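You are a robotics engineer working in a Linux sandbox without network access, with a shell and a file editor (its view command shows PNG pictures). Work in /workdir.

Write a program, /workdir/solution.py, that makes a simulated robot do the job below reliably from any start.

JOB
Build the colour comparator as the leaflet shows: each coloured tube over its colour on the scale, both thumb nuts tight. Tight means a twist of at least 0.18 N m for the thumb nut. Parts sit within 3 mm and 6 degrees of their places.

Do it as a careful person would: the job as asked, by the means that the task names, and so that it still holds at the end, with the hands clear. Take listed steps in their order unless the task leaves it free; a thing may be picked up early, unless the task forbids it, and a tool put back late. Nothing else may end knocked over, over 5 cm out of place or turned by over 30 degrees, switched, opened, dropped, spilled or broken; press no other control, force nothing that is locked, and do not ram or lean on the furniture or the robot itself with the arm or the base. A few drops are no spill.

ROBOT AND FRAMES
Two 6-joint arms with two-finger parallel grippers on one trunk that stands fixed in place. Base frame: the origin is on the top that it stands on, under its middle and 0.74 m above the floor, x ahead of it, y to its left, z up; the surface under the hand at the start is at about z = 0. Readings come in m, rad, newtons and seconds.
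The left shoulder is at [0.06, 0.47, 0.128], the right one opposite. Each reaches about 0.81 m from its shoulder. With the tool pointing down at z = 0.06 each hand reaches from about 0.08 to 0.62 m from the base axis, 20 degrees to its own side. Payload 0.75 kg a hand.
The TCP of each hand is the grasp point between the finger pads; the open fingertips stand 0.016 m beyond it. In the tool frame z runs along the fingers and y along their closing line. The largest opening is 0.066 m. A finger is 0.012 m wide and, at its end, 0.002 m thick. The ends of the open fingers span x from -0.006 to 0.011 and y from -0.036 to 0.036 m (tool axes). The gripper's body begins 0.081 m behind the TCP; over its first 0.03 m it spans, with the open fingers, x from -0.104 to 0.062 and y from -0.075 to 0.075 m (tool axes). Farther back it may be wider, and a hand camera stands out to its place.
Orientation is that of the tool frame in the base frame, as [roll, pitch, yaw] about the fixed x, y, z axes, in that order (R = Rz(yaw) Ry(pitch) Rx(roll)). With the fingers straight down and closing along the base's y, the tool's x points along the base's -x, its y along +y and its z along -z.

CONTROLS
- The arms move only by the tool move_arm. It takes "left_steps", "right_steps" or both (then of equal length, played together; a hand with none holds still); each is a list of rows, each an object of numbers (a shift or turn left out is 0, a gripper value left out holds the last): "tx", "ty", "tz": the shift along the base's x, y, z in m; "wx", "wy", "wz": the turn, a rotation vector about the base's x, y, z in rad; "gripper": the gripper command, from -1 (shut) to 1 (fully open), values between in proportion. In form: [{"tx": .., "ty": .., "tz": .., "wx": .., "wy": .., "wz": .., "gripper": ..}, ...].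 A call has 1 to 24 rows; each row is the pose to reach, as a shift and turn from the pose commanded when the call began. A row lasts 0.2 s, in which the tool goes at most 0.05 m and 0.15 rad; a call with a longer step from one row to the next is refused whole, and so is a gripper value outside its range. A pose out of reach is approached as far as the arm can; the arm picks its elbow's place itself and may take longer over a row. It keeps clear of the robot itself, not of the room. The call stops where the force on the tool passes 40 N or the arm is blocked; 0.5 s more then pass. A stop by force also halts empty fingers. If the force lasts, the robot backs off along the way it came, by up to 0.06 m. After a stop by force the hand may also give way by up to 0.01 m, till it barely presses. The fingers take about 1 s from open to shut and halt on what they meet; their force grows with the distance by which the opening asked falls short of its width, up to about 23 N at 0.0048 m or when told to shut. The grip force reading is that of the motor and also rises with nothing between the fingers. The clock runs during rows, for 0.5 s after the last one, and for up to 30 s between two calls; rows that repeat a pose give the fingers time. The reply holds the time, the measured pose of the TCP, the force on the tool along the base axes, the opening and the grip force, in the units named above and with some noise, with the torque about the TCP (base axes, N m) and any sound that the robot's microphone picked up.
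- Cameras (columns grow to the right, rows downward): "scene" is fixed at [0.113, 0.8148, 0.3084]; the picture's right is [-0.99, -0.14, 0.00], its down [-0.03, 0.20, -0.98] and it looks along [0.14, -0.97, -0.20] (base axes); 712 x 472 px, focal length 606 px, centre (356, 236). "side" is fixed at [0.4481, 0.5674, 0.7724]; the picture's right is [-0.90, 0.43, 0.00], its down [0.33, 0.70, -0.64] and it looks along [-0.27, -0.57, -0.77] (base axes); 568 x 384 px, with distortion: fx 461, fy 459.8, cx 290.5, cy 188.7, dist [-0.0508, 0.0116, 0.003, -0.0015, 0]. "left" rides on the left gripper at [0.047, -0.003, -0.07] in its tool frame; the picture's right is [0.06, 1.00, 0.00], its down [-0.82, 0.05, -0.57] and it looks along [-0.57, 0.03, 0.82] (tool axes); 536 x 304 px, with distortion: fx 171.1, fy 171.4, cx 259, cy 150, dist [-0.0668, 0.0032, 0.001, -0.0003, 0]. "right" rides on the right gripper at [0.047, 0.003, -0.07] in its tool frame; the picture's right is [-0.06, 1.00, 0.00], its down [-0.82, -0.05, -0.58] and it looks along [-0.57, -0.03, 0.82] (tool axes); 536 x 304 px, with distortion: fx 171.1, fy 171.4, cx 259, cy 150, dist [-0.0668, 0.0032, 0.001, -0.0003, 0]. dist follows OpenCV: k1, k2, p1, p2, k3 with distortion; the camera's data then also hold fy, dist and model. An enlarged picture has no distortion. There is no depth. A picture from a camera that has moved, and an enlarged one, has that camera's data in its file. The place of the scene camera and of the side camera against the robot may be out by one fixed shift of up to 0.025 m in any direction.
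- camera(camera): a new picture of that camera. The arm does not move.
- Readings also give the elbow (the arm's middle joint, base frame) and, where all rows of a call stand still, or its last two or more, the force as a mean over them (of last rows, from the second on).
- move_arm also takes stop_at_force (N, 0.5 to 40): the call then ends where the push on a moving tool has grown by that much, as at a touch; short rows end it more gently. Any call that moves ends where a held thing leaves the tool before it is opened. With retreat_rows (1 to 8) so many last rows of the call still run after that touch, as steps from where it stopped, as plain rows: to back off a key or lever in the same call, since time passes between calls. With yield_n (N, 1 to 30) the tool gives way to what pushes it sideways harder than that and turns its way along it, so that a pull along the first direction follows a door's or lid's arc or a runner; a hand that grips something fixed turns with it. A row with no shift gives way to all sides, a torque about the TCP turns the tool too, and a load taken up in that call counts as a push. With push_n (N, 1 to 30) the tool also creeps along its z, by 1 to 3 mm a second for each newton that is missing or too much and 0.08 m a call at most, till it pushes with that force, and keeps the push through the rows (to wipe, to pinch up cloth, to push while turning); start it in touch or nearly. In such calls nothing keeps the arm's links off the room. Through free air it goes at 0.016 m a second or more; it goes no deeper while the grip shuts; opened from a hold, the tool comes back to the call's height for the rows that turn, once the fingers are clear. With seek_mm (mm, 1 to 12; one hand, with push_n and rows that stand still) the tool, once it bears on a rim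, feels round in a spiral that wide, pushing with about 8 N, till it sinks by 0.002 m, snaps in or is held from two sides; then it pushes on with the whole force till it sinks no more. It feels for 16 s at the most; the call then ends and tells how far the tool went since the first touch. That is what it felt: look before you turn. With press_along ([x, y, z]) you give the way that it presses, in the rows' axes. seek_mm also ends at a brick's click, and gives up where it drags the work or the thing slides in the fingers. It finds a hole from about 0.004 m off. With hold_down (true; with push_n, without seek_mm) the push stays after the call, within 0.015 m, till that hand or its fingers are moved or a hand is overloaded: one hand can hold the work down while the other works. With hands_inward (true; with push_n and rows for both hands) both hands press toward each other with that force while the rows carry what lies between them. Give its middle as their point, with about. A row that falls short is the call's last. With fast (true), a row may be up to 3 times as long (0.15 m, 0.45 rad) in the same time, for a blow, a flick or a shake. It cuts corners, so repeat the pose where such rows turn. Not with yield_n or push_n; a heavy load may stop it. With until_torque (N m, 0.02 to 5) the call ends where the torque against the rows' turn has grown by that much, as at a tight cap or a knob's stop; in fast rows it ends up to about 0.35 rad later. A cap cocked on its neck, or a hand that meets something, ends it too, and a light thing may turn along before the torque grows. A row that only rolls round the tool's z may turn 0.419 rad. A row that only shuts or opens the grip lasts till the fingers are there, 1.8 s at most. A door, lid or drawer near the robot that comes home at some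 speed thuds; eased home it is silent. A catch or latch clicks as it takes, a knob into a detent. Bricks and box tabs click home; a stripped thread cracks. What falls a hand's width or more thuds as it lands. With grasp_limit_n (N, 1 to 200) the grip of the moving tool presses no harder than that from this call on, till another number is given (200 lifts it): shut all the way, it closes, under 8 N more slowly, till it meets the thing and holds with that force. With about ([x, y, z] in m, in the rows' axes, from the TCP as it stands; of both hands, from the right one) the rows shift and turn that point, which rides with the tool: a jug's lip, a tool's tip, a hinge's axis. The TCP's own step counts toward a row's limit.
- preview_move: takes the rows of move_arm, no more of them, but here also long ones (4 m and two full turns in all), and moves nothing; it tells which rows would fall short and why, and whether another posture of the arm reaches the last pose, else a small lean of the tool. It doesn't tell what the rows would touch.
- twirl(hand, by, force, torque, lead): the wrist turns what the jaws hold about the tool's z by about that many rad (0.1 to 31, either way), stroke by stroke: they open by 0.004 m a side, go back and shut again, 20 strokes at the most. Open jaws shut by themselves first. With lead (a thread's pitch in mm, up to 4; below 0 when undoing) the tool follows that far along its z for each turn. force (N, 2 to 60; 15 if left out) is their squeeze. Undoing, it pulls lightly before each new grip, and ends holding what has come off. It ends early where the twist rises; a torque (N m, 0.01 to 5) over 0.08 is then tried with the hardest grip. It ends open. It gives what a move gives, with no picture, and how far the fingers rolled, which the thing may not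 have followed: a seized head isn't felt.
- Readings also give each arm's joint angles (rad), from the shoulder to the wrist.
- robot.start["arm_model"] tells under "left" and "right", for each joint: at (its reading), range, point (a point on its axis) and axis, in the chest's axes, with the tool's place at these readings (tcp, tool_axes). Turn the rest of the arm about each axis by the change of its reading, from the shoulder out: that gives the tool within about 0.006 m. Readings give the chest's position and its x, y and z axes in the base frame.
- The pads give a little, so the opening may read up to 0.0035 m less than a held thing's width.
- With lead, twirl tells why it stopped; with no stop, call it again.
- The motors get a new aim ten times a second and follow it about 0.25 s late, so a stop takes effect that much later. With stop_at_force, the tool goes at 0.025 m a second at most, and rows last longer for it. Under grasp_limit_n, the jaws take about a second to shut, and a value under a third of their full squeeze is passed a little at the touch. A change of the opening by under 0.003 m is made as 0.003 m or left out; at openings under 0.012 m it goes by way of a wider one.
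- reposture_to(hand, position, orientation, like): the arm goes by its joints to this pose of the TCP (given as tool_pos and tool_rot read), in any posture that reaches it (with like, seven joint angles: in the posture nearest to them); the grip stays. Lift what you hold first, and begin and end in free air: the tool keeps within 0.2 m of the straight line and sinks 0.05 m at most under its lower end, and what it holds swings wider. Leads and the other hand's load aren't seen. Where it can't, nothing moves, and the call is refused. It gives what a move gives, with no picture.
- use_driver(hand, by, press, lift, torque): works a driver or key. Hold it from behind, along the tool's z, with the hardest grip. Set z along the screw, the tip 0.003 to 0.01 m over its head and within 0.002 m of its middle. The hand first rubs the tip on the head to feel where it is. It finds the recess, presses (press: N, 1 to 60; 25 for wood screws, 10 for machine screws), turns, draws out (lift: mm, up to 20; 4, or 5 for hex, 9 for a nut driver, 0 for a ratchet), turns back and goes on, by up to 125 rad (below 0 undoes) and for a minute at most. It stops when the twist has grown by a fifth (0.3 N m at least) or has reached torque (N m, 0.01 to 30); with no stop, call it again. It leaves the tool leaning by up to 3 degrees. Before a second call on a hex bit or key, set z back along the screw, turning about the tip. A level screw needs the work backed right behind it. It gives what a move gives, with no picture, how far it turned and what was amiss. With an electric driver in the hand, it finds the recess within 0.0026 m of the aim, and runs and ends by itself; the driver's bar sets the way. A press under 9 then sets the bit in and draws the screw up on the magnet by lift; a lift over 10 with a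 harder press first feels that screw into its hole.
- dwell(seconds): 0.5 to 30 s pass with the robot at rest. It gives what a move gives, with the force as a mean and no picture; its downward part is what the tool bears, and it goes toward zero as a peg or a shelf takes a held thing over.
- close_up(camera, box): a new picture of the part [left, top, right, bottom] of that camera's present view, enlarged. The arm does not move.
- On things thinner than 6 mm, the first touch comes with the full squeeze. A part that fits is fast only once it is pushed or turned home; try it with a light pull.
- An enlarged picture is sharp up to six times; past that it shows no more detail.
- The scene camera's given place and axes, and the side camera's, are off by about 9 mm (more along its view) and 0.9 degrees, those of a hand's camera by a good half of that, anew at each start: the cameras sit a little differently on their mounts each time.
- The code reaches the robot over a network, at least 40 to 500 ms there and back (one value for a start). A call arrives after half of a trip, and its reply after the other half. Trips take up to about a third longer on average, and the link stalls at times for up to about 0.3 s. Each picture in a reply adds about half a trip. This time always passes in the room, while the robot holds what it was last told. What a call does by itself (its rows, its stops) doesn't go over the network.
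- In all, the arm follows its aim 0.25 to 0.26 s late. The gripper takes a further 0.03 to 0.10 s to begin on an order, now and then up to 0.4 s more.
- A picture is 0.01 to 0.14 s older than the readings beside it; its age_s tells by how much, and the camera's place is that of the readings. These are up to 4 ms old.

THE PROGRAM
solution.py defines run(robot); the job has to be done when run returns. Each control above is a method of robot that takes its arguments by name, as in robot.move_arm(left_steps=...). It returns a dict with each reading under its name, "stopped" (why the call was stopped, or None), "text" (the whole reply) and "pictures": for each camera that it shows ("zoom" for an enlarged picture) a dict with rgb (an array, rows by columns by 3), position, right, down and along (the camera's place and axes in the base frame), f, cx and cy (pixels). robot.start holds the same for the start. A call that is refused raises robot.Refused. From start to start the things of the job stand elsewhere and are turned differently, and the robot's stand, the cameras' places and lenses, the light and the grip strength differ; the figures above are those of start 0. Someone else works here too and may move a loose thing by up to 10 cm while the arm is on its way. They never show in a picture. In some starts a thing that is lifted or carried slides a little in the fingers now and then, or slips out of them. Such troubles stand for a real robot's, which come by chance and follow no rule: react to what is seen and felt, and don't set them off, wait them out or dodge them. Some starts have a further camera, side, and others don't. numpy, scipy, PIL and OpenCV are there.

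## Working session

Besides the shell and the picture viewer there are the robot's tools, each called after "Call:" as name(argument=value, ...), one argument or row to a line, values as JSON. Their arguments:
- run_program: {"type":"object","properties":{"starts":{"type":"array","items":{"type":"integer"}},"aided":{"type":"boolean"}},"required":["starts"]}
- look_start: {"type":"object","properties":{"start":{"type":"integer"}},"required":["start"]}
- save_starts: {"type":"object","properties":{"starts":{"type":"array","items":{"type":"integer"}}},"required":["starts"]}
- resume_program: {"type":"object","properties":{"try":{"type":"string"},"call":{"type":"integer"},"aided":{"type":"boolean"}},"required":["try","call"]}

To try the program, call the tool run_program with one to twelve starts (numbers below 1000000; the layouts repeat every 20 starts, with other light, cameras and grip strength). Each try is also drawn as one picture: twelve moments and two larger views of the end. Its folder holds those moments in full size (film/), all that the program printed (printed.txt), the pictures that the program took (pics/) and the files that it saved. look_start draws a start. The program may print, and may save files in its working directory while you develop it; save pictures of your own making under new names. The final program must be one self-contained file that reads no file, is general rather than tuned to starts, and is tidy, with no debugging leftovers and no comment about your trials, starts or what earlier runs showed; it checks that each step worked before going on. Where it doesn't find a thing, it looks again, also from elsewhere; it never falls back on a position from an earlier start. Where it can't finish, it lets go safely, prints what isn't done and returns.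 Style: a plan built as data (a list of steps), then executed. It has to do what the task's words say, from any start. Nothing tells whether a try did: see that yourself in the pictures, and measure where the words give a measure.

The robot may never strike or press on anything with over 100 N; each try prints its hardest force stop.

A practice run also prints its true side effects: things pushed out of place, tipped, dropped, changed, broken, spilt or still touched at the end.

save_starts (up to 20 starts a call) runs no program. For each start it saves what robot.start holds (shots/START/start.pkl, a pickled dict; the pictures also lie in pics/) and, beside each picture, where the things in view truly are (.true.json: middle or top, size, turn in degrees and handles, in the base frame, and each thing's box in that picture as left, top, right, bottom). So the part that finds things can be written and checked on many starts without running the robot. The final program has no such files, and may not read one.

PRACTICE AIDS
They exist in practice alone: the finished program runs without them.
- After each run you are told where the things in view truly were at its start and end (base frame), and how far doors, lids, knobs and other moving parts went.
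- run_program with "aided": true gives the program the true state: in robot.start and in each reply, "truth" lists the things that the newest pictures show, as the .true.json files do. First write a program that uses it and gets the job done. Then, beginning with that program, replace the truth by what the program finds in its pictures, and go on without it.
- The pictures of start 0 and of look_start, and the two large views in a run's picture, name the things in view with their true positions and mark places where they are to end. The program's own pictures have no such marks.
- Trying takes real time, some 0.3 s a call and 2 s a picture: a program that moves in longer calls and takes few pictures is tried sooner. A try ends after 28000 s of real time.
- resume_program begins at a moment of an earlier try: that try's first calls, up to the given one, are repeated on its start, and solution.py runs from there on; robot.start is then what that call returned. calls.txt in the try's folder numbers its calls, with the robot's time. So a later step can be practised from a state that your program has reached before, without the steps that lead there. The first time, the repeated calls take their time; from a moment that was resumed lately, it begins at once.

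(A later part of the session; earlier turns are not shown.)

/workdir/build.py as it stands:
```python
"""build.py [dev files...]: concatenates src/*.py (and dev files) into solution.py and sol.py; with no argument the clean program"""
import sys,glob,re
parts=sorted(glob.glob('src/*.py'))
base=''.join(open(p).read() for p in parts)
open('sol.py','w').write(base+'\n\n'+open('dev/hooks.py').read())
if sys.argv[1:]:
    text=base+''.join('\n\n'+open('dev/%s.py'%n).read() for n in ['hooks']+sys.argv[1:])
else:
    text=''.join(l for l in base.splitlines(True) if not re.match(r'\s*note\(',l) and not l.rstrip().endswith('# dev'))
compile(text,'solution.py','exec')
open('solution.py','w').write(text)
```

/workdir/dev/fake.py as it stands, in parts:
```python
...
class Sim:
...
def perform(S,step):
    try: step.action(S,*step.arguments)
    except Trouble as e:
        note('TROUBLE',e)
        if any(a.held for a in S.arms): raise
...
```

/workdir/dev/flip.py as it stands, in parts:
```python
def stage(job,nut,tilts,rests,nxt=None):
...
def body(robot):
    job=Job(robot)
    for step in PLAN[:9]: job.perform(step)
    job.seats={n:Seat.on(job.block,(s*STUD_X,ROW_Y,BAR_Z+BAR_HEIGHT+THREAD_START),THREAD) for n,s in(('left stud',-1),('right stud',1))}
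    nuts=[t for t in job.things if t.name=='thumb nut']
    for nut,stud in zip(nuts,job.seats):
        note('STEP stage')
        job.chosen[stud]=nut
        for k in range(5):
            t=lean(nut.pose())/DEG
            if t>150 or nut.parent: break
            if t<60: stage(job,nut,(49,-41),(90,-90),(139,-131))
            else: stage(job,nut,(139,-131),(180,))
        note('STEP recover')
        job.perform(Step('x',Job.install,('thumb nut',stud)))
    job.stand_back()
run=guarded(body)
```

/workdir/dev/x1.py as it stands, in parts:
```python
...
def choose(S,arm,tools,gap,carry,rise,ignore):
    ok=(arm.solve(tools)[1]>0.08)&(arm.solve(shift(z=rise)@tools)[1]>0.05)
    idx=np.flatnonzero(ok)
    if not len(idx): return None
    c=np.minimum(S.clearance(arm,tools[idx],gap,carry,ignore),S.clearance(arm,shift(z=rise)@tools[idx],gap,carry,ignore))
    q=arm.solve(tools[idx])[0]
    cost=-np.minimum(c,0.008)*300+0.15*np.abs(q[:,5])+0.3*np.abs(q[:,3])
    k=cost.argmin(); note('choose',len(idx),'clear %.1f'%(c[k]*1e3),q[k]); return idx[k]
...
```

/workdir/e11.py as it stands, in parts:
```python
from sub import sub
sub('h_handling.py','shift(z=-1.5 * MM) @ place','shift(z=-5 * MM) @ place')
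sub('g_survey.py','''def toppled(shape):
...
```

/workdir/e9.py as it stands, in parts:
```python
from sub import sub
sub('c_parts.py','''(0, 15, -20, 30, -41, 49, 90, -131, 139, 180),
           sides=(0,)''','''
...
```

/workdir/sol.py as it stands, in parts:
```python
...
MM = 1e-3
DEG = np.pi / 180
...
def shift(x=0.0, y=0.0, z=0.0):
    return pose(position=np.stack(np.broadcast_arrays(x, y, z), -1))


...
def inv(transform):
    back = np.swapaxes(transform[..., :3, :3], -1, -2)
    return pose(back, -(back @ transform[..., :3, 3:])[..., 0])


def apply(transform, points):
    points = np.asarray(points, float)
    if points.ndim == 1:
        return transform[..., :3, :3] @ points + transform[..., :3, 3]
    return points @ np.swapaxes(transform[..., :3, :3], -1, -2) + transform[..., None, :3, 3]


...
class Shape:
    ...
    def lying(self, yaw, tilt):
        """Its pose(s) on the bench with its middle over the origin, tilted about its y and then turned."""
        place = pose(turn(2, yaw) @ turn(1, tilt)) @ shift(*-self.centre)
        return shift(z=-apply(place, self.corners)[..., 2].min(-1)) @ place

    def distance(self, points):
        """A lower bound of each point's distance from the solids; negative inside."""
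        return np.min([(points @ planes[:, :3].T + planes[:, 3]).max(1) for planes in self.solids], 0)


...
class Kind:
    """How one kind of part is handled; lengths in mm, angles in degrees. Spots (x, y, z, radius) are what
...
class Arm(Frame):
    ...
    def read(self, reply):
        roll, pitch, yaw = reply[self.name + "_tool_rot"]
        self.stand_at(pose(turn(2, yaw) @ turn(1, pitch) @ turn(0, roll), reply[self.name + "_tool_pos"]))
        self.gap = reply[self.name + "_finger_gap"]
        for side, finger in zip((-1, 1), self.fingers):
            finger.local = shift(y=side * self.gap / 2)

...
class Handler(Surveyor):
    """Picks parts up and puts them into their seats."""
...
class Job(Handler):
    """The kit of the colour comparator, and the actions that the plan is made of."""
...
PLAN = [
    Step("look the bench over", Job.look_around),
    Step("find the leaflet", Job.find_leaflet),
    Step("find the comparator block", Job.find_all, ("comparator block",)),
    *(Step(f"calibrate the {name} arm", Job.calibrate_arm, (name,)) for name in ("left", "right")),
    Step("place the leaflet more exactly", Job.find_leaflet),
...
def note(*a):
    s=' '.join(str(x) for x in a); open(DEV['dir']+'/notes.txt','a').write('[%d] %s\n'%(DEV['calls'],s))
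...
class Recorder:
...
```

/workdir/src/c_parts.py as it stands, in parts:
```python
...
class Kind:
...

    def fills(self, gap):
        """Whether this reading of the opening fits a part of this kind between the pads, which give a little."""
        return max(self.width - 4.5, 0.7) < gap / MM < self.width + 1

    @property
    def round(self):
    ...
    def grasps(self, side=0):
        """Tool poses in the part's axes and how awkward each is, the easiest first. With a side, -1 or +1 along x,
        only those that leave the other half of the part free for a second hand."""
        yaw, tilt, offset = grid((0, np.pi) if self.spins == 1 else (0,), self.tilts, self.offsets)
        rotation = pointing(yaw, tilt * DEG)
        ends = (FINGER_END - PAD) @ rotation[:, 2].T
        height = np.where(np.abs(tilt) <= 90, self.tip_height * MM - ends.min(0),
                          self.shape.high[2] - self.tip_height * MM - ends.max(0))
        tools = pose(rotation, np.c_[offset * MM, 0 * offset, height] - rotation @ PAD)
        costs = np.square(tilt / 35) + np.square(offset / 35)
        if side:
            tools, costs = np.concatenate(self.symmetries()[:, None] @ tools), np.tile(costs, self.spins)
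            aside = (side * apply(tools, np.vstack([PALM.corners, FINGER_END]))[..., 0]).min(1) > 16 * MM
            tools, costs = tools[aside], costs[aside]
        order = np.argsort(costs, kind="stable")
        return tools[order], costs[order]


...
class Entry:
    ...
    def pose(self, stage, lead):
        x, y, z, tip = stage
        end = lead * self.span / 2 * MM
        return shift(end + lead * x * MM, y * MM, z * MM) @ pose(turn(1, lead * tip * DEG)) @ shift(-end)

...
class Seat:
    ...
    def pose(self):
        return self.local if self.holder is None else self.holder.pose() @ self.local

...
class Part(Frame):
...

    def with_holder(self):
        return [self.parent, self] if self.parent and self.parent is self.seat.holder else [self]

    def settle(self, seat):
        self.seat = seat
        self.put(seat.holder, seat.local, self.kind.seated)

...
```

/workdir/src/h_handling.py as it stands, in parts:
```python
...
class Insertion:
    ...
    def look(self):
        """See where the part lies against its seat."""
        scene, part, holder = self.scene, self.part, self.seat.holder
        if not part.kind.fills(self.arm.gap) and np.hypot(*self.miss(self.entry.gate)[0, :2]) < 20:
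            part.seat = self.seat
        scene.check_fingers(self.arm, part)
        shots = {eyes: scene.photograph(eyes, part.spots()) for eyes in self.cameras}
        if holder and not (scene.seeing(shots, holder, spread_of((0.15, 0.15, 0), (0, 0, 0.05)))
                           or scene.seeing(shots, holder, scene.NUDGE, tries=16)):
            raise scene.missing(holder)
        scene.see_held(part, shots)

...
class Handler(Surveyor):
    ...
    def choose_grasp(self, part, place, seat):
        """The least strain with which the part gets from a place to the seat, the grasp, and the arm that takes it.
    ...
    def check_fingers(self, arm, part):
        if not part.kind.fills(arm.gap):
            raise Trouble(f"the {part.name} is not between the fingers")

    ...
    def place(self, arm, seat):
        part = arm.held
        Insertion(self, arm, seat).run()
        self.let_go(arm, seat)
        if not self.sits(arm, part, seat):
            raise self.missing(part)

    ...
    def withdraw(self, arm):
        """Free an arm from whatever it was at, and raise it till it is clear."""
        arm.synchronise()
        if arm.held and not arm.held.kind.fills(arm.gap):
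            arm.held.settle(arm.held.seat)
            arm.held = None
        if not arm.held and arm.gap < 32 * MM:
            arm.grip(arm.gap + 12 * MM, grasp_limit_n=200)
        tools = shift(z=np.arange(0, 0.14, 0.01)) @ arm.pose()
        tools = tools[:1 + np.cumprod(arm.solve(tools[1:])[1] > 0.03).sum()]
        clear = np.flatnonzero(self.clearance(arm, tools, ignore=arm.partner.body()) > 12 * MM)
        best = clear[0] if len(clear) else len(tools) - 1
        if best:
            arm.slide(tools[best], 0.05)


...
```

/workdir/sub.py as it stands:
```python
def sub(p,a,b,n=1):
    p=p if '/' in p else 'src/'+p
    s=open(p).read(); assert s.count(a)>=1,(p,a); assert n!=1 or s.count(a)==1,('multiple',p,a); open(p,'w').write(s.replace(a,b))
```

View /workdir/runs/030_start115/film.png

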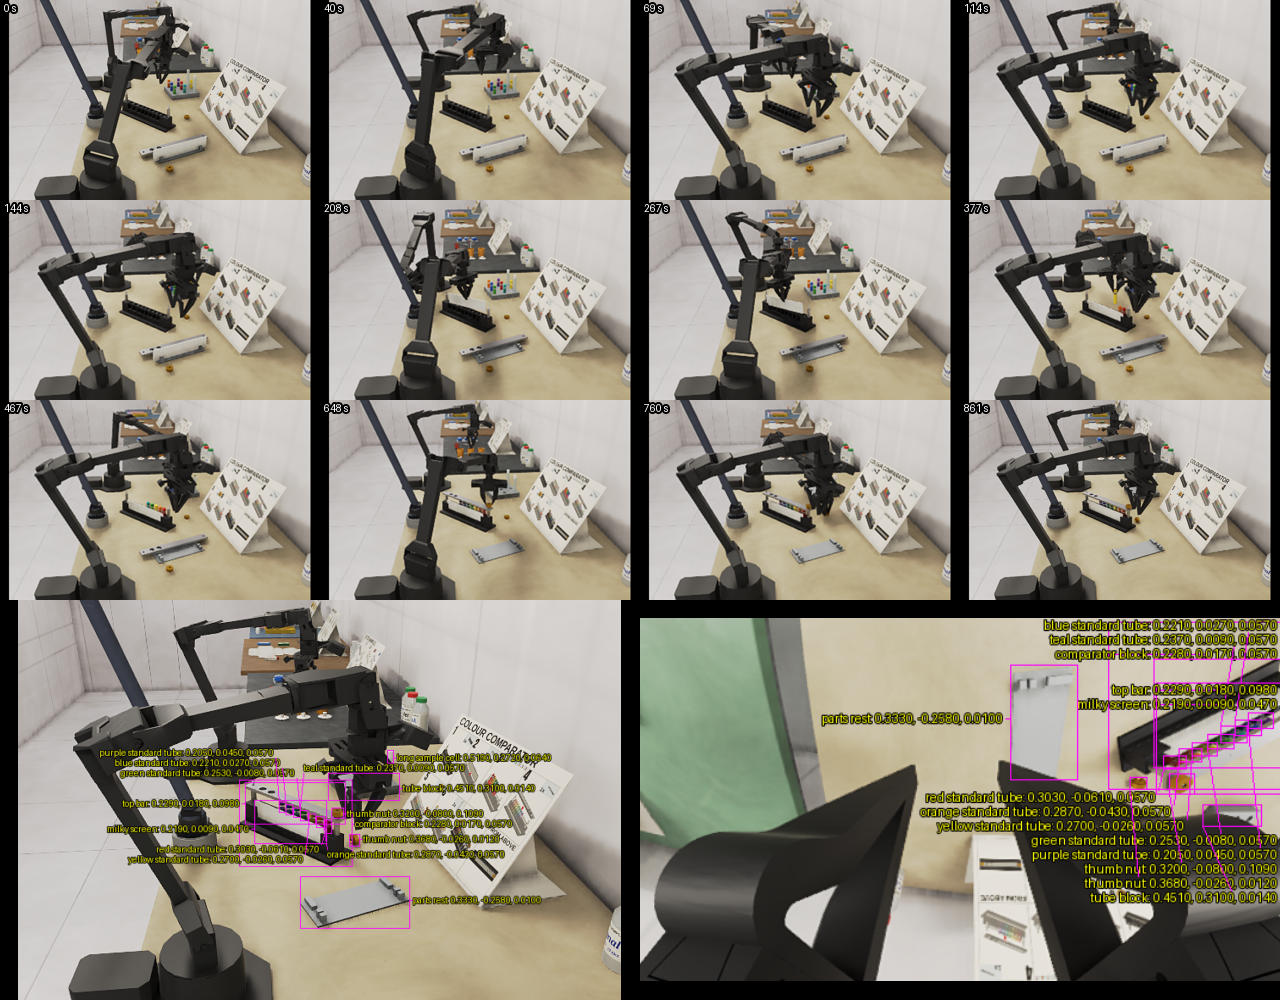

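```bash
cd /workdir && ls runs/030_start115 && ls runs/030_start115/pics | wc -l && tail -75 runs/030_start115/calls.txt | cut -c1-110 | awk 'NR%1==0' | tr '\n' ';' | cut -c1-3000
```

```text
calls.txt
film
film.png
pics
printed.txt
solution.py
928
827 760.8 s preview_move;828 762.6 s move_arm;829 763.3 s reposture_to;830 764.1 s reposture_to;831 765.3 s move_arm;832 766.1 s reposture_to;833 768.9 s move_arm;834 769.0 s preview_move;835 774.4 s move_arm;836 775.2 s move_arm;837 775.2 s camera;838 775.4 s close_up;839 776.4 s reposture_to;840 777.2 s reposture_to;841 777.3 s preview_move;842 782.7 s move_arm;843 784.1 s move_arm;844 784.4 s preview_move;845 789.0 s move_arm;846 789.0 s camera;847 789.1 s close_up;848 791.6 s preview_move;849 794.2 s move_arm;850 794.2 s camera;851 794.3 s close_up;852 796.6 s preview_move;853 802.0 s move_arm;854 802.0 s camera;855 802.1 s preview_move;856 804.9 s move_arm;857 805.0 s camera;858 805.1 s preview_move;859 808.9 s move_arm;860 809.0 s camera;861 809.1 s preview_move;862 814.5 s move_arm;863 815.2 s move_arm;864 815.3 s camera;865 815.4 s preview_move;866 819.2 s move_arm;867 819.4 s preview_move;868 821.8 s move_arm;869 821.9 s camera;870 822.0 s preview_move;871 824.8 s move_arm;872 824.9 s camera;873 825.0 s preview_move;874 828.8 s move_arm;875 828.8 s camera;876 828.9 s preview_move;877 834.3 s move_arm;878 835.1 s move_arm;879 835.1 s camera;880 836.4 s preview_move;881 838.8 s move_arm;882 838.8 s camera;883 838.9 s close_up;884 841.4 s preview_move;885 845.5 s move_arm;886 845.6 s camera;887 845.7 s close_up;888 848.5 s reposture_to;889 849.2 s reposture_to;890 850.2 s reposture_to;891 851.0 s reposture_to;892 851.9 s reposture_to;893 852.7 s reposture_to;894 853.7 s reposture_to;895 854.4 s reposture_to;896 855.4 s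 reposture_to;897 856.2 s reposture_to;898 857.0 s reposture_to;899 857.8 s reposture_to;900 857.9 s preview_move;901 861.5 s move_arm;
```

```bash
cd /workdir && sed -n 812,832p runs/030_start115/calls.txt | tr '\n' ';'; ls runs/030_start115/pics | grep png | tail -32 | tr '\n' ' '
```

```text
812 746.9 s move_arm;813 747.9 s move_arm;814 749.5 s move_arm;815 749.6 s preview_move;816 753.4 s move_arm;817 753.5 s camera;818 753.6 s close_up;819 754.8 s move_arm;820 754.9 s camera;821 755.0 s close_up;822 756.8 s move_arm;823 758.2 s move_arm;824 760.2 s move_arm;825 760.2 s camera;826 760.4 s close_up;827 760.8 s preview_move;828 762.6 s move_arm;829 763.3 s reposture_to;830 764.1 s reposture_to;831 765.3 s move_arm;832 766.1 s reposture_to;839_right.png 840_zoom.png 843_right.png 844_zoom.png 847_right.png 848_zoom.png 857_right.png 858_zoom.png 865_left.png 866_zoom.png 868_left.png 869_zoom.png 874_left.png 875_zoom.png 886_left.png 887_zoom.png 895_left.png 896_zoom.png 899_left.png 900_zoom.png 904_left.png 907_left.png 910_left.png 914_left.png 919_right.png 922_right.png 925_right.png 929_right.png 932_right.png 933_zoom.png 937_right.png 938_zoom.png 
```

```bash
cd /workdir && python3 - <<'EOF'
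import cv2,numpy as np
d='runs/030_start115/pics/'
n=['866_zoom','869_zoom','874_left','875_zoom','887_zoom','896_zoom','900_zoom','933_zoom','938_zoom']
ims=[]
for k in n:
    im=cv2.resize(cv2.imread(d+k+'.png'),(400,227)); cv2.putText(im,k,(4,16),0,0.5,(0,0,255),1); ims.append(im)
cv2.imwrite('v/o.jpg',np.vstack([np.hstack(ims[i:i+3]) for i in(0,3,6)]))
EOF
```

```text
(no output)
```

View /workdir/v/o.jpg

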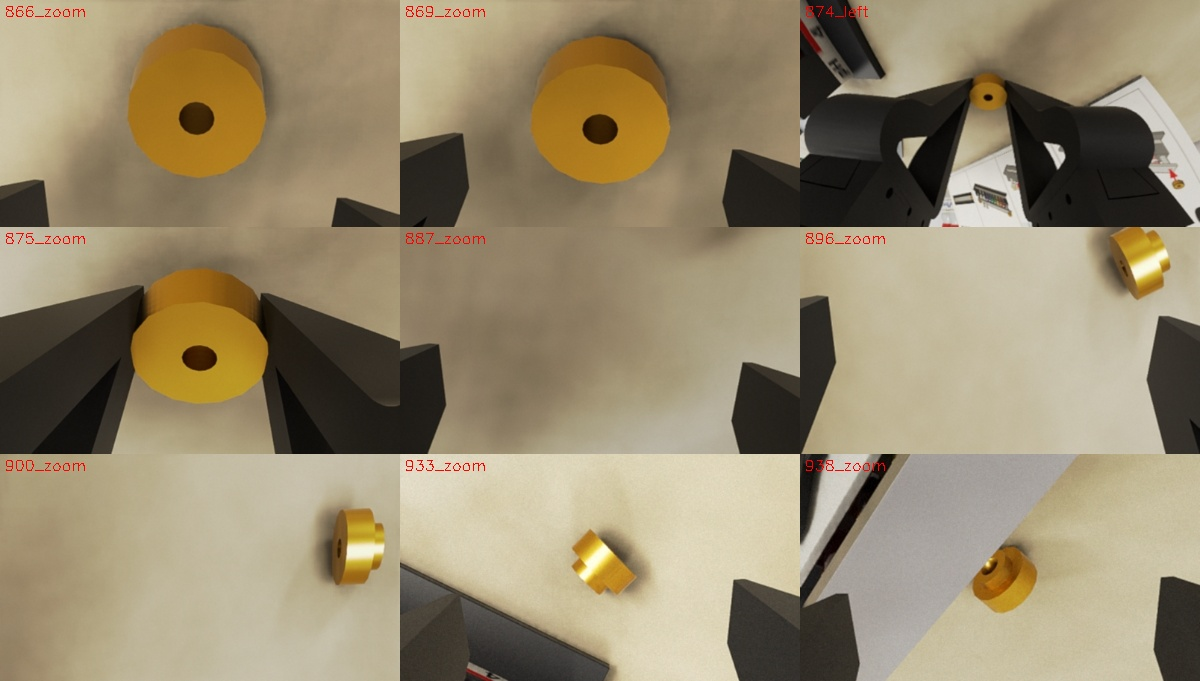

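```bash
cd /workdir && cat sl.py; ls -d runs/0[12]*_start* | wc -l; grep -l -E 'not between the fingers|left the tool|leaves the' runs/0[12]*/notes.txt | while read f; do d=$(dirname $f); echo -n "$(basename $d): "; grep -B400 -m1 -E 'TROUBLE.*(not between the fingers|left the|slipp)' $f | grep -E '==' | tail -1 | cut -c1-70; done
```

```text
"""sl.py runs: slip-outs"""
import sys,pickle,re,os,numpy as np
for run in sys.argv[1:]:
    if not os.path.exists(run+'/log.pkl'): continue
    L=pickle.load(open(run+'/log.pkl','rb')); N=open(run+'/notes.txt').read().split('\n') if os.path.exists(run+'/notes.txt') else []
    picks=[(int(re.match(r'\[(\d+)',l).group(1)),l.split()[2]) for l in N if '] == ' in l]
    for i,(n,k,r) in enumerate(L):
        if isinstance(r,dict) and 'left the tool' in (r.get('stopped') or ''):
            h='left' if 'left hand' in r['stopped'] else 'right'
            j=i-1
            while not(L[j][0]=='move_arm' and any(x.get('gripper')==-1 for x in L[j][1].get(h+'_steps',[]))): j-=1
            p=[b for a,b in picks if a<=i]
            print(run[5:],i,'pick#%d'%len(p),p[-1:],'grasp at',L[j][2][h+'_tool_pos'],'t %.1f'%(r['t']-L[j][2]['t']),'lost at',np.round(np.subtract(r[h+'_tool_pos'],L[j][2][h+'_tool_pos']),3),r['stopped'][:17],'sound',[l for l in r['text'].split('\n') if 'sound' in l or 'thud' in l])
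66
012_start9: [427] == nut right strain 2.8 tilt 0 at [ 2.  0. 20.]
013_start9: [201] == nut right strain 2.6 tilt 0 at [ 2.  0. 20.]
019_start41: [71] == screen right strain 1.8 tilt 0 at [ 2.  0. 53.]
021_start44: [746] == thumb_nut right strain 1.8 tilt 0 at [ 2.   0.  19.5]
023_start53: [762] == thumb_nut right strain 1.7 tilt 0 at [ 2.   0.  19.5]
023_start58: [674] == thumb_nut right strain 1.7 tilt 0 at [ 2.   0.  19.5]
023_start59: [529] == thumb_nut right strain 1.8 tilt 0 at [ 2.   0.  19.5]
025_start46: [130] == screen right strain 19.3 tilt 50 at [29.84 -0.   54.18]
026_start65: [581] == thumb_nut left strain 2.3 tilt 20 at [ 4.62  0.   18.88]
```

```bash
cd /workdir && python3 sl.py runs/01[2-9]_start* runs/02[0-9]_start* 2>&1 | cut -c1-200; grep -h TROUBLE runs/02[3-6]*/notes.txt | sed -E 's/^\[[0-9]+\] //' | sort | uniq -c | sort -rn
```

```text
012_start9 438 pick#10 ['nut'] grasp at [0.1123, -0.1906, 0.0189] t 2.4 lost at [0.002 0.001 0.025] stopped in row 6  sound []
013_start9 212 pick#4 ['nut'] grasp at [0.1106, -0.1894, 0.0198] t 2.2 lost at [-0.     0.001  0.026] stopped in row 6  sound []
019_start41 83 pick#1 ['screen'] grasp at [0.3644, -0.3324, 0.0557] t 2.4 lost at [-0.001  0.001  0.028] stopped in row 7  sound []
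021_start41 746 pick#11 ['thumb_nut'] grasp at [0.2296, 0.0702, 0.123] t 4.1 lost at [-0.002  0.003 -0.001] stopped in row 9  sound []
021_start44 760 pick#11 ['thumb_nut'] grasp at [0.1607, -0.3416, 0.0164] t 5.8 lost at [0.009 0.011 0.132] stopped in row 5  sound []
023_start53 774 pick#11 ['thumb_nut'] grasp at [0.3901, -0.1506, 0.02] t 2.5 lost at [0.001 0.001 0.024] stopped in row 7  sound []
023_start58 687 pick#11 ['thumb_nut'] grasp at [0.2461, -0.1435, 0.0193] t 2.5 lost at [0.    0.    0.023] stopped in row 7  sound []
023_start58 745 pick#12 ['thumb_nut'] grasp at [0.251, -0.1553, 0.0227] t 67.5 lost at [-0.12   0.032  0.132] stopped in row 6  sound []
023_start59 542 pick#10 ['thumb_nut'] grasp at [0.2284, -0.2308, 0.018] t 2.3 lost at [-0.     0.002  0.026] stopped in row 6  sound []
026_start65 594 pick#10 ['thumb_nut'] grasp at [0.4259, -0.0695, 0.0228] t 2.2 lost at [0.001 0.    0.022] stopped in row 7  sound []
      5 TROUBLE the thumb nut is not seen where it should be
      5 TROUBLE no arm can bring the thumb nut to its place
      3 TROUBLE the comparator block was not found
      2 TROUBLE the thumb nut is not seen in the fingers
      2 TROUBLE the right arm did not get through: stopped in row 7 (right hand): the held thing left the tool; the commanded pose is now the measured one
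      2 TROUBLE the right arm did not get through: out of reach
      2 TROUBLE the long cell is not seen where it should be
      1 TROUBLE the screen is not seen where it should be
      1 TROUBLE the screen is not between the fingers
      1 TROUBLE the right arm did not get through: stopped in row 7 (right hand): the force on the tool passed its limit at 44 N (the readings are from after the stop); the commanded pose is now the measured one
      1 TROUBLE the right arm did not get through: stopped in row 6 (right hand): the held thing left the tool; the commanded pose is now the measured one
      1 TROUBLE the red tube is not seen where it should be
      1 TROUBLE the left arm did not get through: stopped in row 7 (left hand): the held thing left the tool; the commanded pose is now the measured one
      1 TROUBLE the left arm did not get through: stopped in row 6 (right hand): the held thing left the tool; the commanded pose is now the measured one
      1 TROUBLE the comparator block is not seen where it should be
```

```bash
cd /workdir && cat > v/ed.py <<'EOF'
from sub import sub
sub('c_parts.py','''    def fills(self, gap):
        """Whether this reading of the opening fits a part of this kind between the pads, which give a little."""
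        return max(self.width - 4.5, 0.7) < gap / MM < self.width + 1

''','')
sub('c_parts.py','''        costs = np.square(tilt / 35) + np.square(offset / 35)
''','''        costs = np.square(tilt / 35) + np.square(offset / 35)
        if 90 in self.rests:
            by_faces = inv(self.shape.lying(np.array([90, -90]) * DEG, 90 * DEG)) @ tools[costs.argmin()]
            tools, costs = np.concatenate([tools, by_faces]), np.r_[costs, 16, 16]
''')
sub('c_parts.py','''    def with_holder(self):''','''    def fills(self, arm):
        """Whether the opening of this arm fits the part between the pads, which give a little."""
        by_faces = abs(arm.pose()[:3, 1] @ self.pose()[:3, 2]) > 0.9
        width = self.shape.high[2] / MM if by_faces else self.kind.width
        return max(width - 4.5, 0.7) < arm.gap / MM < width + 1

    def with_holder(self):''')
sub('h_handling.py','part.kind.fills(self.arm.gap)','part.fills(self.arm)')
sub('h_handling.py','part.kind.fills(arm.gap)','part.fills(arm)')
sub('h_handling.py','arm.held.kind.fills(arm.gap)','arm.held.fills(arm)')
EOF
PYTHONPATH=. python3 v/ed.py && grep -n fills src/*.py dev/*.py && python3 build.py main && cat > dev/edgefake.py <<'EOF'
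"""kinematic check: nuts toppled at random spots near where they began"""
import sys; sys.path.insert(0,'dev')
from fake import *
for n in map(int,sys.argv[1:]):
    R=Sim(n); R.r['n']=n; W=Recorder(R); W.r=R
    R.n=n; job=Job(W); rng=np.random.default_rng(n)
    for step in PLAN[:11]: job.perform(step)
    for t in job.things:
        if t.name=='screen': t.settle(job.seats['slot'])
        if t.name=='top bar': t.settle(job.seats['posts'])
        if t.name.endswith(' tube'): t.settle(job.seats[t.name.split()[0]])
    out=[]
    for nut,stud in zip([t for t in job.things if t.name=='thumb nut'],('left stud','right stud')):
        home=nut.pose()
        for k in range(10):
            tilt=(90,90,90,180,0)[k%5]
            while True:
                r,a=rng.uniform((0.01,0),(0.08,7)); place=shift(home[0,3]+r*np.cos(a),home[1,3]+r*np.sin(a))@nut.shape.lying(rng.uniform(0,7),tilt*DEG)
                d={f.name or 'stand':f.shape.distance(apply(inv(f.pose()),apply(place,nut.shape.corners))).min() for f in job.things+[job.stand] if f is not nut}
                if min(d.values())>0: break
            s,g,arm=job.choose_grasp(nut,place,job.seats[stud])
            near=min(d,key=d.get)
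            out.append('.' if s<10 else 'r' if np.isfinite(s) and abs(g[2,1])<0.9 else 'F' if np.isfinite(s) else ' X%d(%.0f,%.0f %s %.0f) '%(tilt,place[0,3]/MM,place[1,3]/MM,near.split()[-1],d[near]/MM))
    print(n,''.join(out),flush=True)
EOF
export OMP_NUM_THREADS=1; (FD=v/f0 python3 dev/edgefake.py $(seq 0 2 19) > v/a.txt 2>&1 & FD=v/f1 python3 dev/edgefake.py $(seq 1 2 19) > v/b.txt 2>&1; wait); cat v/a.txt v/b.txt
```

```text
src/c_parts.py:143:    def fills(self, arm):
src/h_handling.py:93:        if not part.fills(self.arm) and np.hypot(*self.miss(self.entry.gate)[0, :2]) < 20:
src/h_handling.py:251:        if not part.fills(arm):
src/h_handling.py:386:        if arm.held and not arm.held.fills(arm):
dev/x2.py:26:                    if a.held and not part.kind.fills(a.gap):
0 ..rr.r.rr..rrr..rrr.
2 ..rr.rrrr..r.r....r.
4 .r.r.r.rr.rrrr.rr.r.
6 rrrrrrrrr..F.r...rr.
8 .r.r.r.Fr....r..r.r.
10 ..rr....r....r..rrr.
12 F.rr.Frrr.rrrr..r.r.
14 rrrr. X90(148,-385 stand 6) ..r..rrr.rr.r.
16 rrrr.rrrr.rrrr...Fr.
18 rrrr...rr.rFrr...rr.
1 .rrr...rr.rr.r.rr.r.
3 .r.r..r.r.r.rr.r.rr.
5 rrrrrrrrrr.r.r..rrr.
7 ...r....r....r.rrrr.
9 .rrr.F.rr.rFrr..Frr.
11 F..r.rr.r..rrr.rF.r.
13 r.rr.FF.r..r.r.r..r.
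15 ..rr.r..r..rrr.rrFr.
17 rr.r.r.rr.rrrr....r.
19 r..r..r.r. X90(430,-44 block 7)  X90(521,-29 leaflet 6) rr. X90(498,-31 leaflet 27)  X90(436,-11 block 18) rr.
```

```bash
cd /workdir && python3 - <<'EOF'
s=open('dev/flip.py').read()
a=s.index("        for k in range(5):"); b=s.index("        note('STEP recover')")
s=s[:a]+"""        stage(job,nut,(49,-41),(90,-90),(139,-131))
        real=Kind.grasps; choose=Handler.choose_grasp
        def faces(self,side=0):
            t,c=real(self,side); k=np.abs(t[:,2,1])>0.9; return t[k],c[k]
        def once(self,*a):
            Kind.grasps=faces; out=choose(self,*a); Kind.grasps=real; Handler.choose_grasp=choose; return out
        if nut.parent is None: Handler.choose_grasp=once
"""+s[b:]
open('dev/face.py','w').write(s)
EOF
python3 build.py main face
```

```text
(no output)
```

Call:
run_program(
  starts=[81,95],
  aided=true,
)

```text
start 81: the program ran to its end; ended at 804 s after 478 calls; force stops 0; side effects: cmp nut1 is still touched; picture: runs/031_start81/film.png
truly, at the start (base frame, m): comparator block middle [0.306, -0.033, 0.057], turned -59.0 degrees; red standard tube middle [0.293, 0.246, 0.04], turned -103.0 degrees; orange standard tube middle [0.245, 0.308, 0.04], turned -103.0 degrees; yellow standard tube middle [0.351, 0.233, 0.04], turned -103.0 degrees; green standard tube middle [0.223, 0.21, 0.04], turned -103.0 degrees; teal standard tube middle [0.282, 0.197, 0.04], turned -103.0 degrees; blue standard tube middle [0.234, 0.259, 0.04], turned -103.0 degrees; purple standard tube middle [0.304, 0.295, 0.04], turned -103.0 degrees; long sample cell middle [0.362, 0.281, 0.064], turned -103.0 degrees; long sample cell middle [0.34, 0.184, 0.064], turned -103.0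 degrees; milky screen middle [0.364, -0.331, 0.029], turned 177.0 degrees; top bar middle [0.366, -0.283, 0.018], turned 177.0 degrees; thumb nut middle [0.327, -0.388, 0.008], turned -12.0 degrees; thumb nut middle [0.516, -0.426, 0.008], turned 24.0 degrees; tube block middle [0.293, 0.246, 0.014], turned -103.0 degrees; parts rest middle [0.365, -0.305, 0.01], turned 177.0 degrees
truly, at the end (base frame, m): comparator block middle [0.306, -0.032, 0.057], turned -59.0 degrees; red standard tube middle [0.293, 0.246, 0.04], turned -103.0 degrees; orange standard tube middle [0.245, 0.308, 0.04], turned -103.0 degrees; yellow standard tube middle [0.351, 0.233, 0.04], turned -103.0 degrees; green standard tube middle [0.223, 0.21, 0.04], turned -103.0 degrees; teal standard tube middle [0.282, 0.197, 0.04], turned -103.0 degrees; blue standard tube middle [0.234, 0.259, 0.04], turned -103.0 degrees; purple standard tube middle [0.304, 0.295, 0.04], turned -103.0 degrees; long sample cell middle [0.362, 0.281, 0.064], turned -103.0 degrees; long sample cell middle [0.34, 0.184, 0.064], turned -103.0 degrees; milky screen middle [0.364, -0.331, 0.029], turned 177.0 degrees; top bar middle [0.366, -0.283, 0.018], turned 177.0 degrees; thumb nut middle [0.234, 0.081, 0.115], turned -49.0 degrees; thumb nut middle [0.378, -0.145, 0.138], turned 130.0 degrees; parts rest middle [0.365, -0.305, 0.01], turned 177.0 degrees; leaflet middle [0.63, 0.07, 0.133], turned -90.0 degrees
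trouble: the thumb nut is not seen where it should be
trouble: no arm can bring the thumb nut to its place
trouble: the thumb nut is not seen in the fingers
trouble: the thumb nut is not seen in the fingers
trouble: the thumb nut is not seen in the fingers
trouble: the thumb nut is not seen in the fingers
trouble: the thumb nut is not seen in the fingers
trouble: the thumb nut is not seen in the fingers
ution.py", line 1735, in run
    self.watch()
    ~~~~~~~~~~^^
  File "solution.py", line 1684, in watch
    self.look()
    ~~~~~~~~~^^
  File "solution.py", line 1696, in look
    scene.see_held(part, shots)
    ~~~~~~~~~~~~~~^^^^^^^^^^^^^
  File "solution.py", line 1844, in see_held
    raise Trouble(f"the {part.name} is not seen in the fingers")
<run_path>.Trouble: the thumb nut is not seen in the fingers

The above exception was the direct cause of the following exception:

Traceback (most recent call last):
  File "solution.py", line 2372, in run
    try: body(R)
         ~~~~^^^
  File "solution.py", line 2405, in body
    job.perform(Step('x',Job.install,('thumb nut',stud)))
    ~~~~~~~~~~~^^^^^^^^^^^^^^^^^^^^^^^^^^^^^^^^^^^^^^^^^^
  File "solution.py", line 2201, in perform
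    raise Trouble(str(trouble)) from trouble
<run_path>.Trouble: the thumb nut is not seen in the fingers

calls 478 cpu 84

start 95: the program ran to its end; ended at 435 s after 315 calls; force stops 0; side effects: none; picture: runs/031_start95/film.png
truly, at the start (base frame, m): comparator block middle [0.227, 0.019, 0.057], turned 133.0 degrees; red standard tube middle [0.451, 0.31, 0.04], turned -79.0 degrees; orange standard tube middle [0.382, 0.348, 0.04], turned -79.0 degrees; yellow standard tube middle [0.51, 0.322, 0.04], turned -79.0 degrees; green standard tube middle [0.401, 0.25, 0.04], turned -79.0 degrees; teal standard tube middle [0.46, 0.261, 0.04], turned -79.0 degrees; blue standard tube middle [0.392, 0.299, 0.04], turned -79.0 degrees; purple standard tube middle [0.441, 0.359, 0.04], turned -79.0 degrees; long sample cell middle [0.5, 0.371, 0.064], turned -79.0 degrees; long sample cell middle [0.519, 0.272, 0.064], turned -79.0 degrees; milky screen middle [0.341, -0.282, 0.029], turned -161.0 degrees; top bar middle [0.325, -0.237, 0.018], turned -161.0 degrees; thumb nut middle [0.285, -0.374, 0.008], turned -143.0 degrees; thumb nut middle [0.422, 0.002, 0.008], turned 162.0 degrees; tube block middle [0.451, 0.31, 0.014], turned -79.0 degrees; parts rest middle [0.333, -0.258, 0.01], turned -161.0 degrees
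truly, at the end (base frame, m): comparator block middle [0.227, 0.018, 0.057], turned 133.0 degrees; red standard tube middle [0.451, 0.31, 0.04], turned -79.0 degrees; orange standard tube middle [0.382, 0.348, 0.04], turned -79.0 degrees; yellow standard tube middle [0.51, 0.322, 0.04], turned -79.0 degrees; green standard tube middle [0.401, 0.25, 0.04], turned -79.0 degrees; teal standard tube middle [0.46, 0.261, 0.04], turned -79.0 degrees; blue standard tube middle [0.392, 0.299, 0.04], turned -79.0 degrees; purple standard tube middle [0.441, 0.359, 0.04], turned -79.0 degrees; long sample cell middle [0.5, 0.371, 0.064], turned -79.0 degrees; long sample cell middle [0.519, 0.272, 0.064], turned -79.0 degrees; milky screen middle [0.341, -0.282, 0.029], turned -161.0 degrees; top bar middle [0.325, -0.237, 0.018], turned -161.0 degrees; thumb nut middle [0.321, -0.077, 0.115], turned -115.0 degrees; thumb nut middle [0.272, 0.173, 0.012], turned -119.0 degrees; tube block middle [0.451, 0.31, 0.014], turned -79.0 degrees; parts rest middle [0.333, -0.258, 0.01], turned -161.0 degrees
trouble: the leaflet was not found
trouble: the leaflet was not found
trouble: the leaflet was not found
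trouble: no arm can bring the thumb nut to its place
trouble: no arm can bring the thumb nut to its place
trouble: no arm can bring the thumb nut to its place
trouble: no arm can bring the thumb nut to its place
trouble: no arm can bring the thumb nut to its place
trouble: no arm can bring the thumb nut to its place
trouble: no arm can bring the thumb nut to its place
trouble: no arm can bring the thumb nut to its place
^^^^^^^
  File "solution.py", line 2178, in install
    self.transfer(self.chosen[place], seat)
    ~~~~~~~~~~~~~^^^^^^^^^^^^^^^^^^^^^^^^^^
  File "solution.py", line 1942, in transfer
    self.pick(part, seat)
    ~~~~~~~~~^^^^^^^^^^^^
  File "solution.py", line 1884, in pick
    raise Trouble(f"no arm can bring the {part.name} to its place")
<run_path>.Trouble: no arm can bring the thumb nut to its place

The above exception was the direct cause of the following exception:

Traceback (most recent call last):
  File "solution.py", line 2372, in run
    try: body(R)
         ~~~~^^^
  File "solution.py", line 2405, in body
    job.perform(Step('x',Job.install,('thumb nut',stud)))
    ~~~~~~~~~~~^^^^^^^^^^^^^^^^^^^^^^^^^^^^^^^^^^^^^^^^^^
  File "solution.py", line 2201, in perform
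    raise Trouble(str(trouble)) from trouble
<run_path>.Trouble: no arm can bring the thumb nut to its place

calls 315 cpu 48
```

```bash
cd /workdir && for s in 81 95; do echo "#### $s"; grep -E 'STEP (stage|recover)|STAGED|TROUBLE|==|set down|confirm thumb|in hand|match leaflet' runs/031_start$s/notes.txt | sed -E 's/ +/ /g; s/0\.([0-9])/.\1/g' | cut -c1-125 | uniq; done
```

```text
#### 81
[34] match leaflet .49 [632. 64. -96.]
[69] match leaflet .80 [624. 72. -90.]
[69] match leaflet .43 [628. -68. -87.]
[69] match leaflet .41 [624. 216. -90.]
[85] confirm thumb nut 0 [.87 .87 .84 .51 .87 .44 .43 .84 .87 .35 .49 .45 .41 .43 .36 .36 .35 .4 .57]
[89] confirm thumb nut 0 [.91 .9 .29 .42 .81 .55 .56 .48 .32 .53 .39 .48 .49 .44 .48 .33 .39 .48 .53]
[93] confirm thumb nut 1 [.23 .83 .23 .17 .28 .32 .3 .22 .36 .26 .44 .37 .46 .38 .41 .39 .42 .42 .24]
[97] confirm thumb nut 0 [.86 .89 .33 .58 .37 .33 .34 .47 .46 .49 .43 .4 .49 .5 .47 .39 .42 .43 .57]
[97] STEP stage
[97] == thumb_nut right strain 3.3 tilt 41 at [ 6.76 0. 16.23]
[110] in hand [-2.03 0. 4.74 0. -.37 0. ] gap 23.3
[113] set down -90 [ 221.02 -111.06 13. ] onward 25.152720487004146
[122] confirm thumb nut 15 [.35 .29 .55 .39 .37 .26 .32 .29 .32 .4 .59 .43 .42 .67 .82 .83 .39 .66 .32]
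[126] confirm thumb nut 14 [.38 .51 .26 .37 .35 .9 .46 .4 .41 .43 .57 .3 .39 .89 .91 .3 .46 .58 .45]
[126] STAGED 91
[126] STEP recover
[126] == thumb_nut right strain 28.9 tilt 90 at [-6.5 -2. 7.5]
[139] in hand [2.38 0. 4.66 0. .17 0. ] gap 14.7
[141] set down 90 [227.73 -48.6 13. ] onward 3.6696816358560955
[146] == thumb_nut right strain 3.7 tilt 49 at [-4.73 0. 2.79]
[159] in hand [-3.97 -.07 4.53 -.22 7.84 .15] gap 23.3
[220] confirm thumb nut 1 [.3 .36 .31]
[225] confirm thumb nut 2 [.41 .42 .47]
[225] TROUBLE the thumb nut is not seen where it should be
[241] confirm thumb nut 1 [.37 .43 .37]
[246] confirm thumb nut 1 [.47 .55 .52]
[278] confirm thumb nut 0 [.88 .83 .36 .32 .32 .51 .32 .22 .19 .34 .42 .46 .41 .42 .42 .46 .46 .42 .56]
[282] confirm thumb nut 0 [.89 .91 .29 .33 .39 .33 .32 .88 .41 .4 .35 .38 .38 .47 .51 .47 .53 .41 .58]
[282] == thumb_nut left strain 2.1 tilt 15 at [-.14 0. 21.28]
[297] in hand [-1.13 .06 -1.07 -.09 -.55 .01] gap 25.0
[330] STEP stage
[330] == thumb_nut right strain 4.4 tilt 41 at [ 6.76 0. 16.23]
[338] TROUBLE staging the thumb nut is not seen where it should be
[345] confirm thumb nut 3 [.01 .01 .01 .29 .01 .01 .01 .01 .01 .07 .09 0. .03 0. 0. 0. 0. .07 .01]
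[350] confirm thumb nut 0 [.15 .07 .01 .01 .01 .01 .01 .08 .01 .01 .09 0. .08 0. 0. .06 0. 0. .01]
[384] confirm thumb nut 0 [.92 .88 .18 .29 .14 .36 .37 .35 .28 .28 .33 .4 .42 .4 .47 .45 .45 .3 .51]
[388] confirm thumb nut 0 [.97 .96 .38 .3 .42 .35 .33 .75 .38 .45 .35 .45 .47 .48 .38 .51 .42 .44 .6 ]
[388] STAGED 0
[388] STEP recover
[388] TROUBLE no arm can bring the thumb nut to its place
[390] == thumb_nut right strain 1.7 tilt 0 at [ 2. 0. 19.5]
[404] in hand [ 1.11 0. 4.16 0. -.09 0. ] gap 23.3
[414] TROUBLE the thumb nut is not seen in the fingers
[434] TROUBLE the thumb nut is not seen in the fingers
[445] TROUBLE the thumb nut is not seen in the fingers
[457] TROUBLE the thumb nut is not seen in the fingers
[465] TROUBLE the thumb nut is not seen in the fingers
[478] TROUBLE the thumb nut is not seen in the fingers
#### 95
[62] TROUBLE the leaflet was not found
[94] TROUBLE the leaflet was not found
[125] TROUBLE the leaflet was not found
[127] match leaflet .37 [664. -76. -81.]
[164] match leaflet .53 [624. -84. -81.]
[180] confirm thumb nut 0 [.82 .86 .29 .77 .71 .61 .29 .31 .79 .77 .36 .43 .4 .41 .4 .37 .35 .35 .49]
[184] confirm thumb nut 0 [.87 .88 .3 .26 .32 .29 .51 .46 .35 .87 .42 .39 .48 .37 .43 .37 .49 .5 .53]
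[191] confirm thumb nut 0 [.89 .83 .32 .82 .21 .2 .35 .3 .32 .26 .43 .4 .4 .39 .46 .39 .4 .46 .49]
[195] confirm thumb nut 5 [.9 .94 .35 .39 .83 .96 .37 .48 .45 .33 .33 .46 .5 .33 .5 .37 .43 .38 .61]
[195] STEP stage
[195] == thumb_nut right strain 3.2 tilt 41 at [ 6.76 0. 16.23]
[209] TROUBLE staging the right arm did not get through: stopped in row 6 (right hand): the held thing left the tool; the com
[217] confirm thumb nut 0 [.85 .81 .2 .33 .45 .66 .26 .24 .32 .3 .39 .3 .33 .4 .34 .42 .26 .43 .51]
[221] confirm thumb nut 0 [.95 .95 .35 .44 .34 .92 .93 .52 .35 .29 .31 .48 .32 .37 .28 .42 .33 .46 .49]
[221] STAGED 0
[221] STEP recover
[221] TROUBLE no arm can bring the thumb nut to its place
[224] == thumb_nut right strain 1.6 tilt 0 at [ 2. 0. 19.5]
[238] in hand [-.75 .01 -1.77 .01 -.24 -0. ] gap 25.2
[271] STEP stage
[271] == thumb_nut left strain 4.3 tilt 41 at [ 6.76 0. 16.23]
[287] in hand [ 1.82 -.02 -.64 .04 .3 .02] gap 23.5
[290] set down -90 [264.26 175. 13. ] onward 25.572236691447166
[299] confirm thumb nut 15 [.45 .26 .34 .36 .19 .13 .58 .33 .22 .29 .47 .22 .53 .69 .7 .72 .29 .29 .42]
[303] confirm thumb nut 5 [.3 .3 .51 .34 .4 .82 .5 .33 .4 .36 .35 .31 .41 .82 .82 .34 .39 .46 .42]
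[303] STAGED 90
[303] STEP recover
[303] TROUBLE no arm can bring the thumb nut to its place
[305] TROUBLE no arm can bring the thumb nut to its place
[307] TROUBLE no arm can bring the thumb nut to its place
[309] TROUBLE no arm can bring the thumb nut to its place
[311] TROUBLE no arm can bring the thumb nut to its place
[313] TROUBLE no arm can bring the thumb nut to its place
[315] TROUBLE no arm can bring the thumb nut to its place
```

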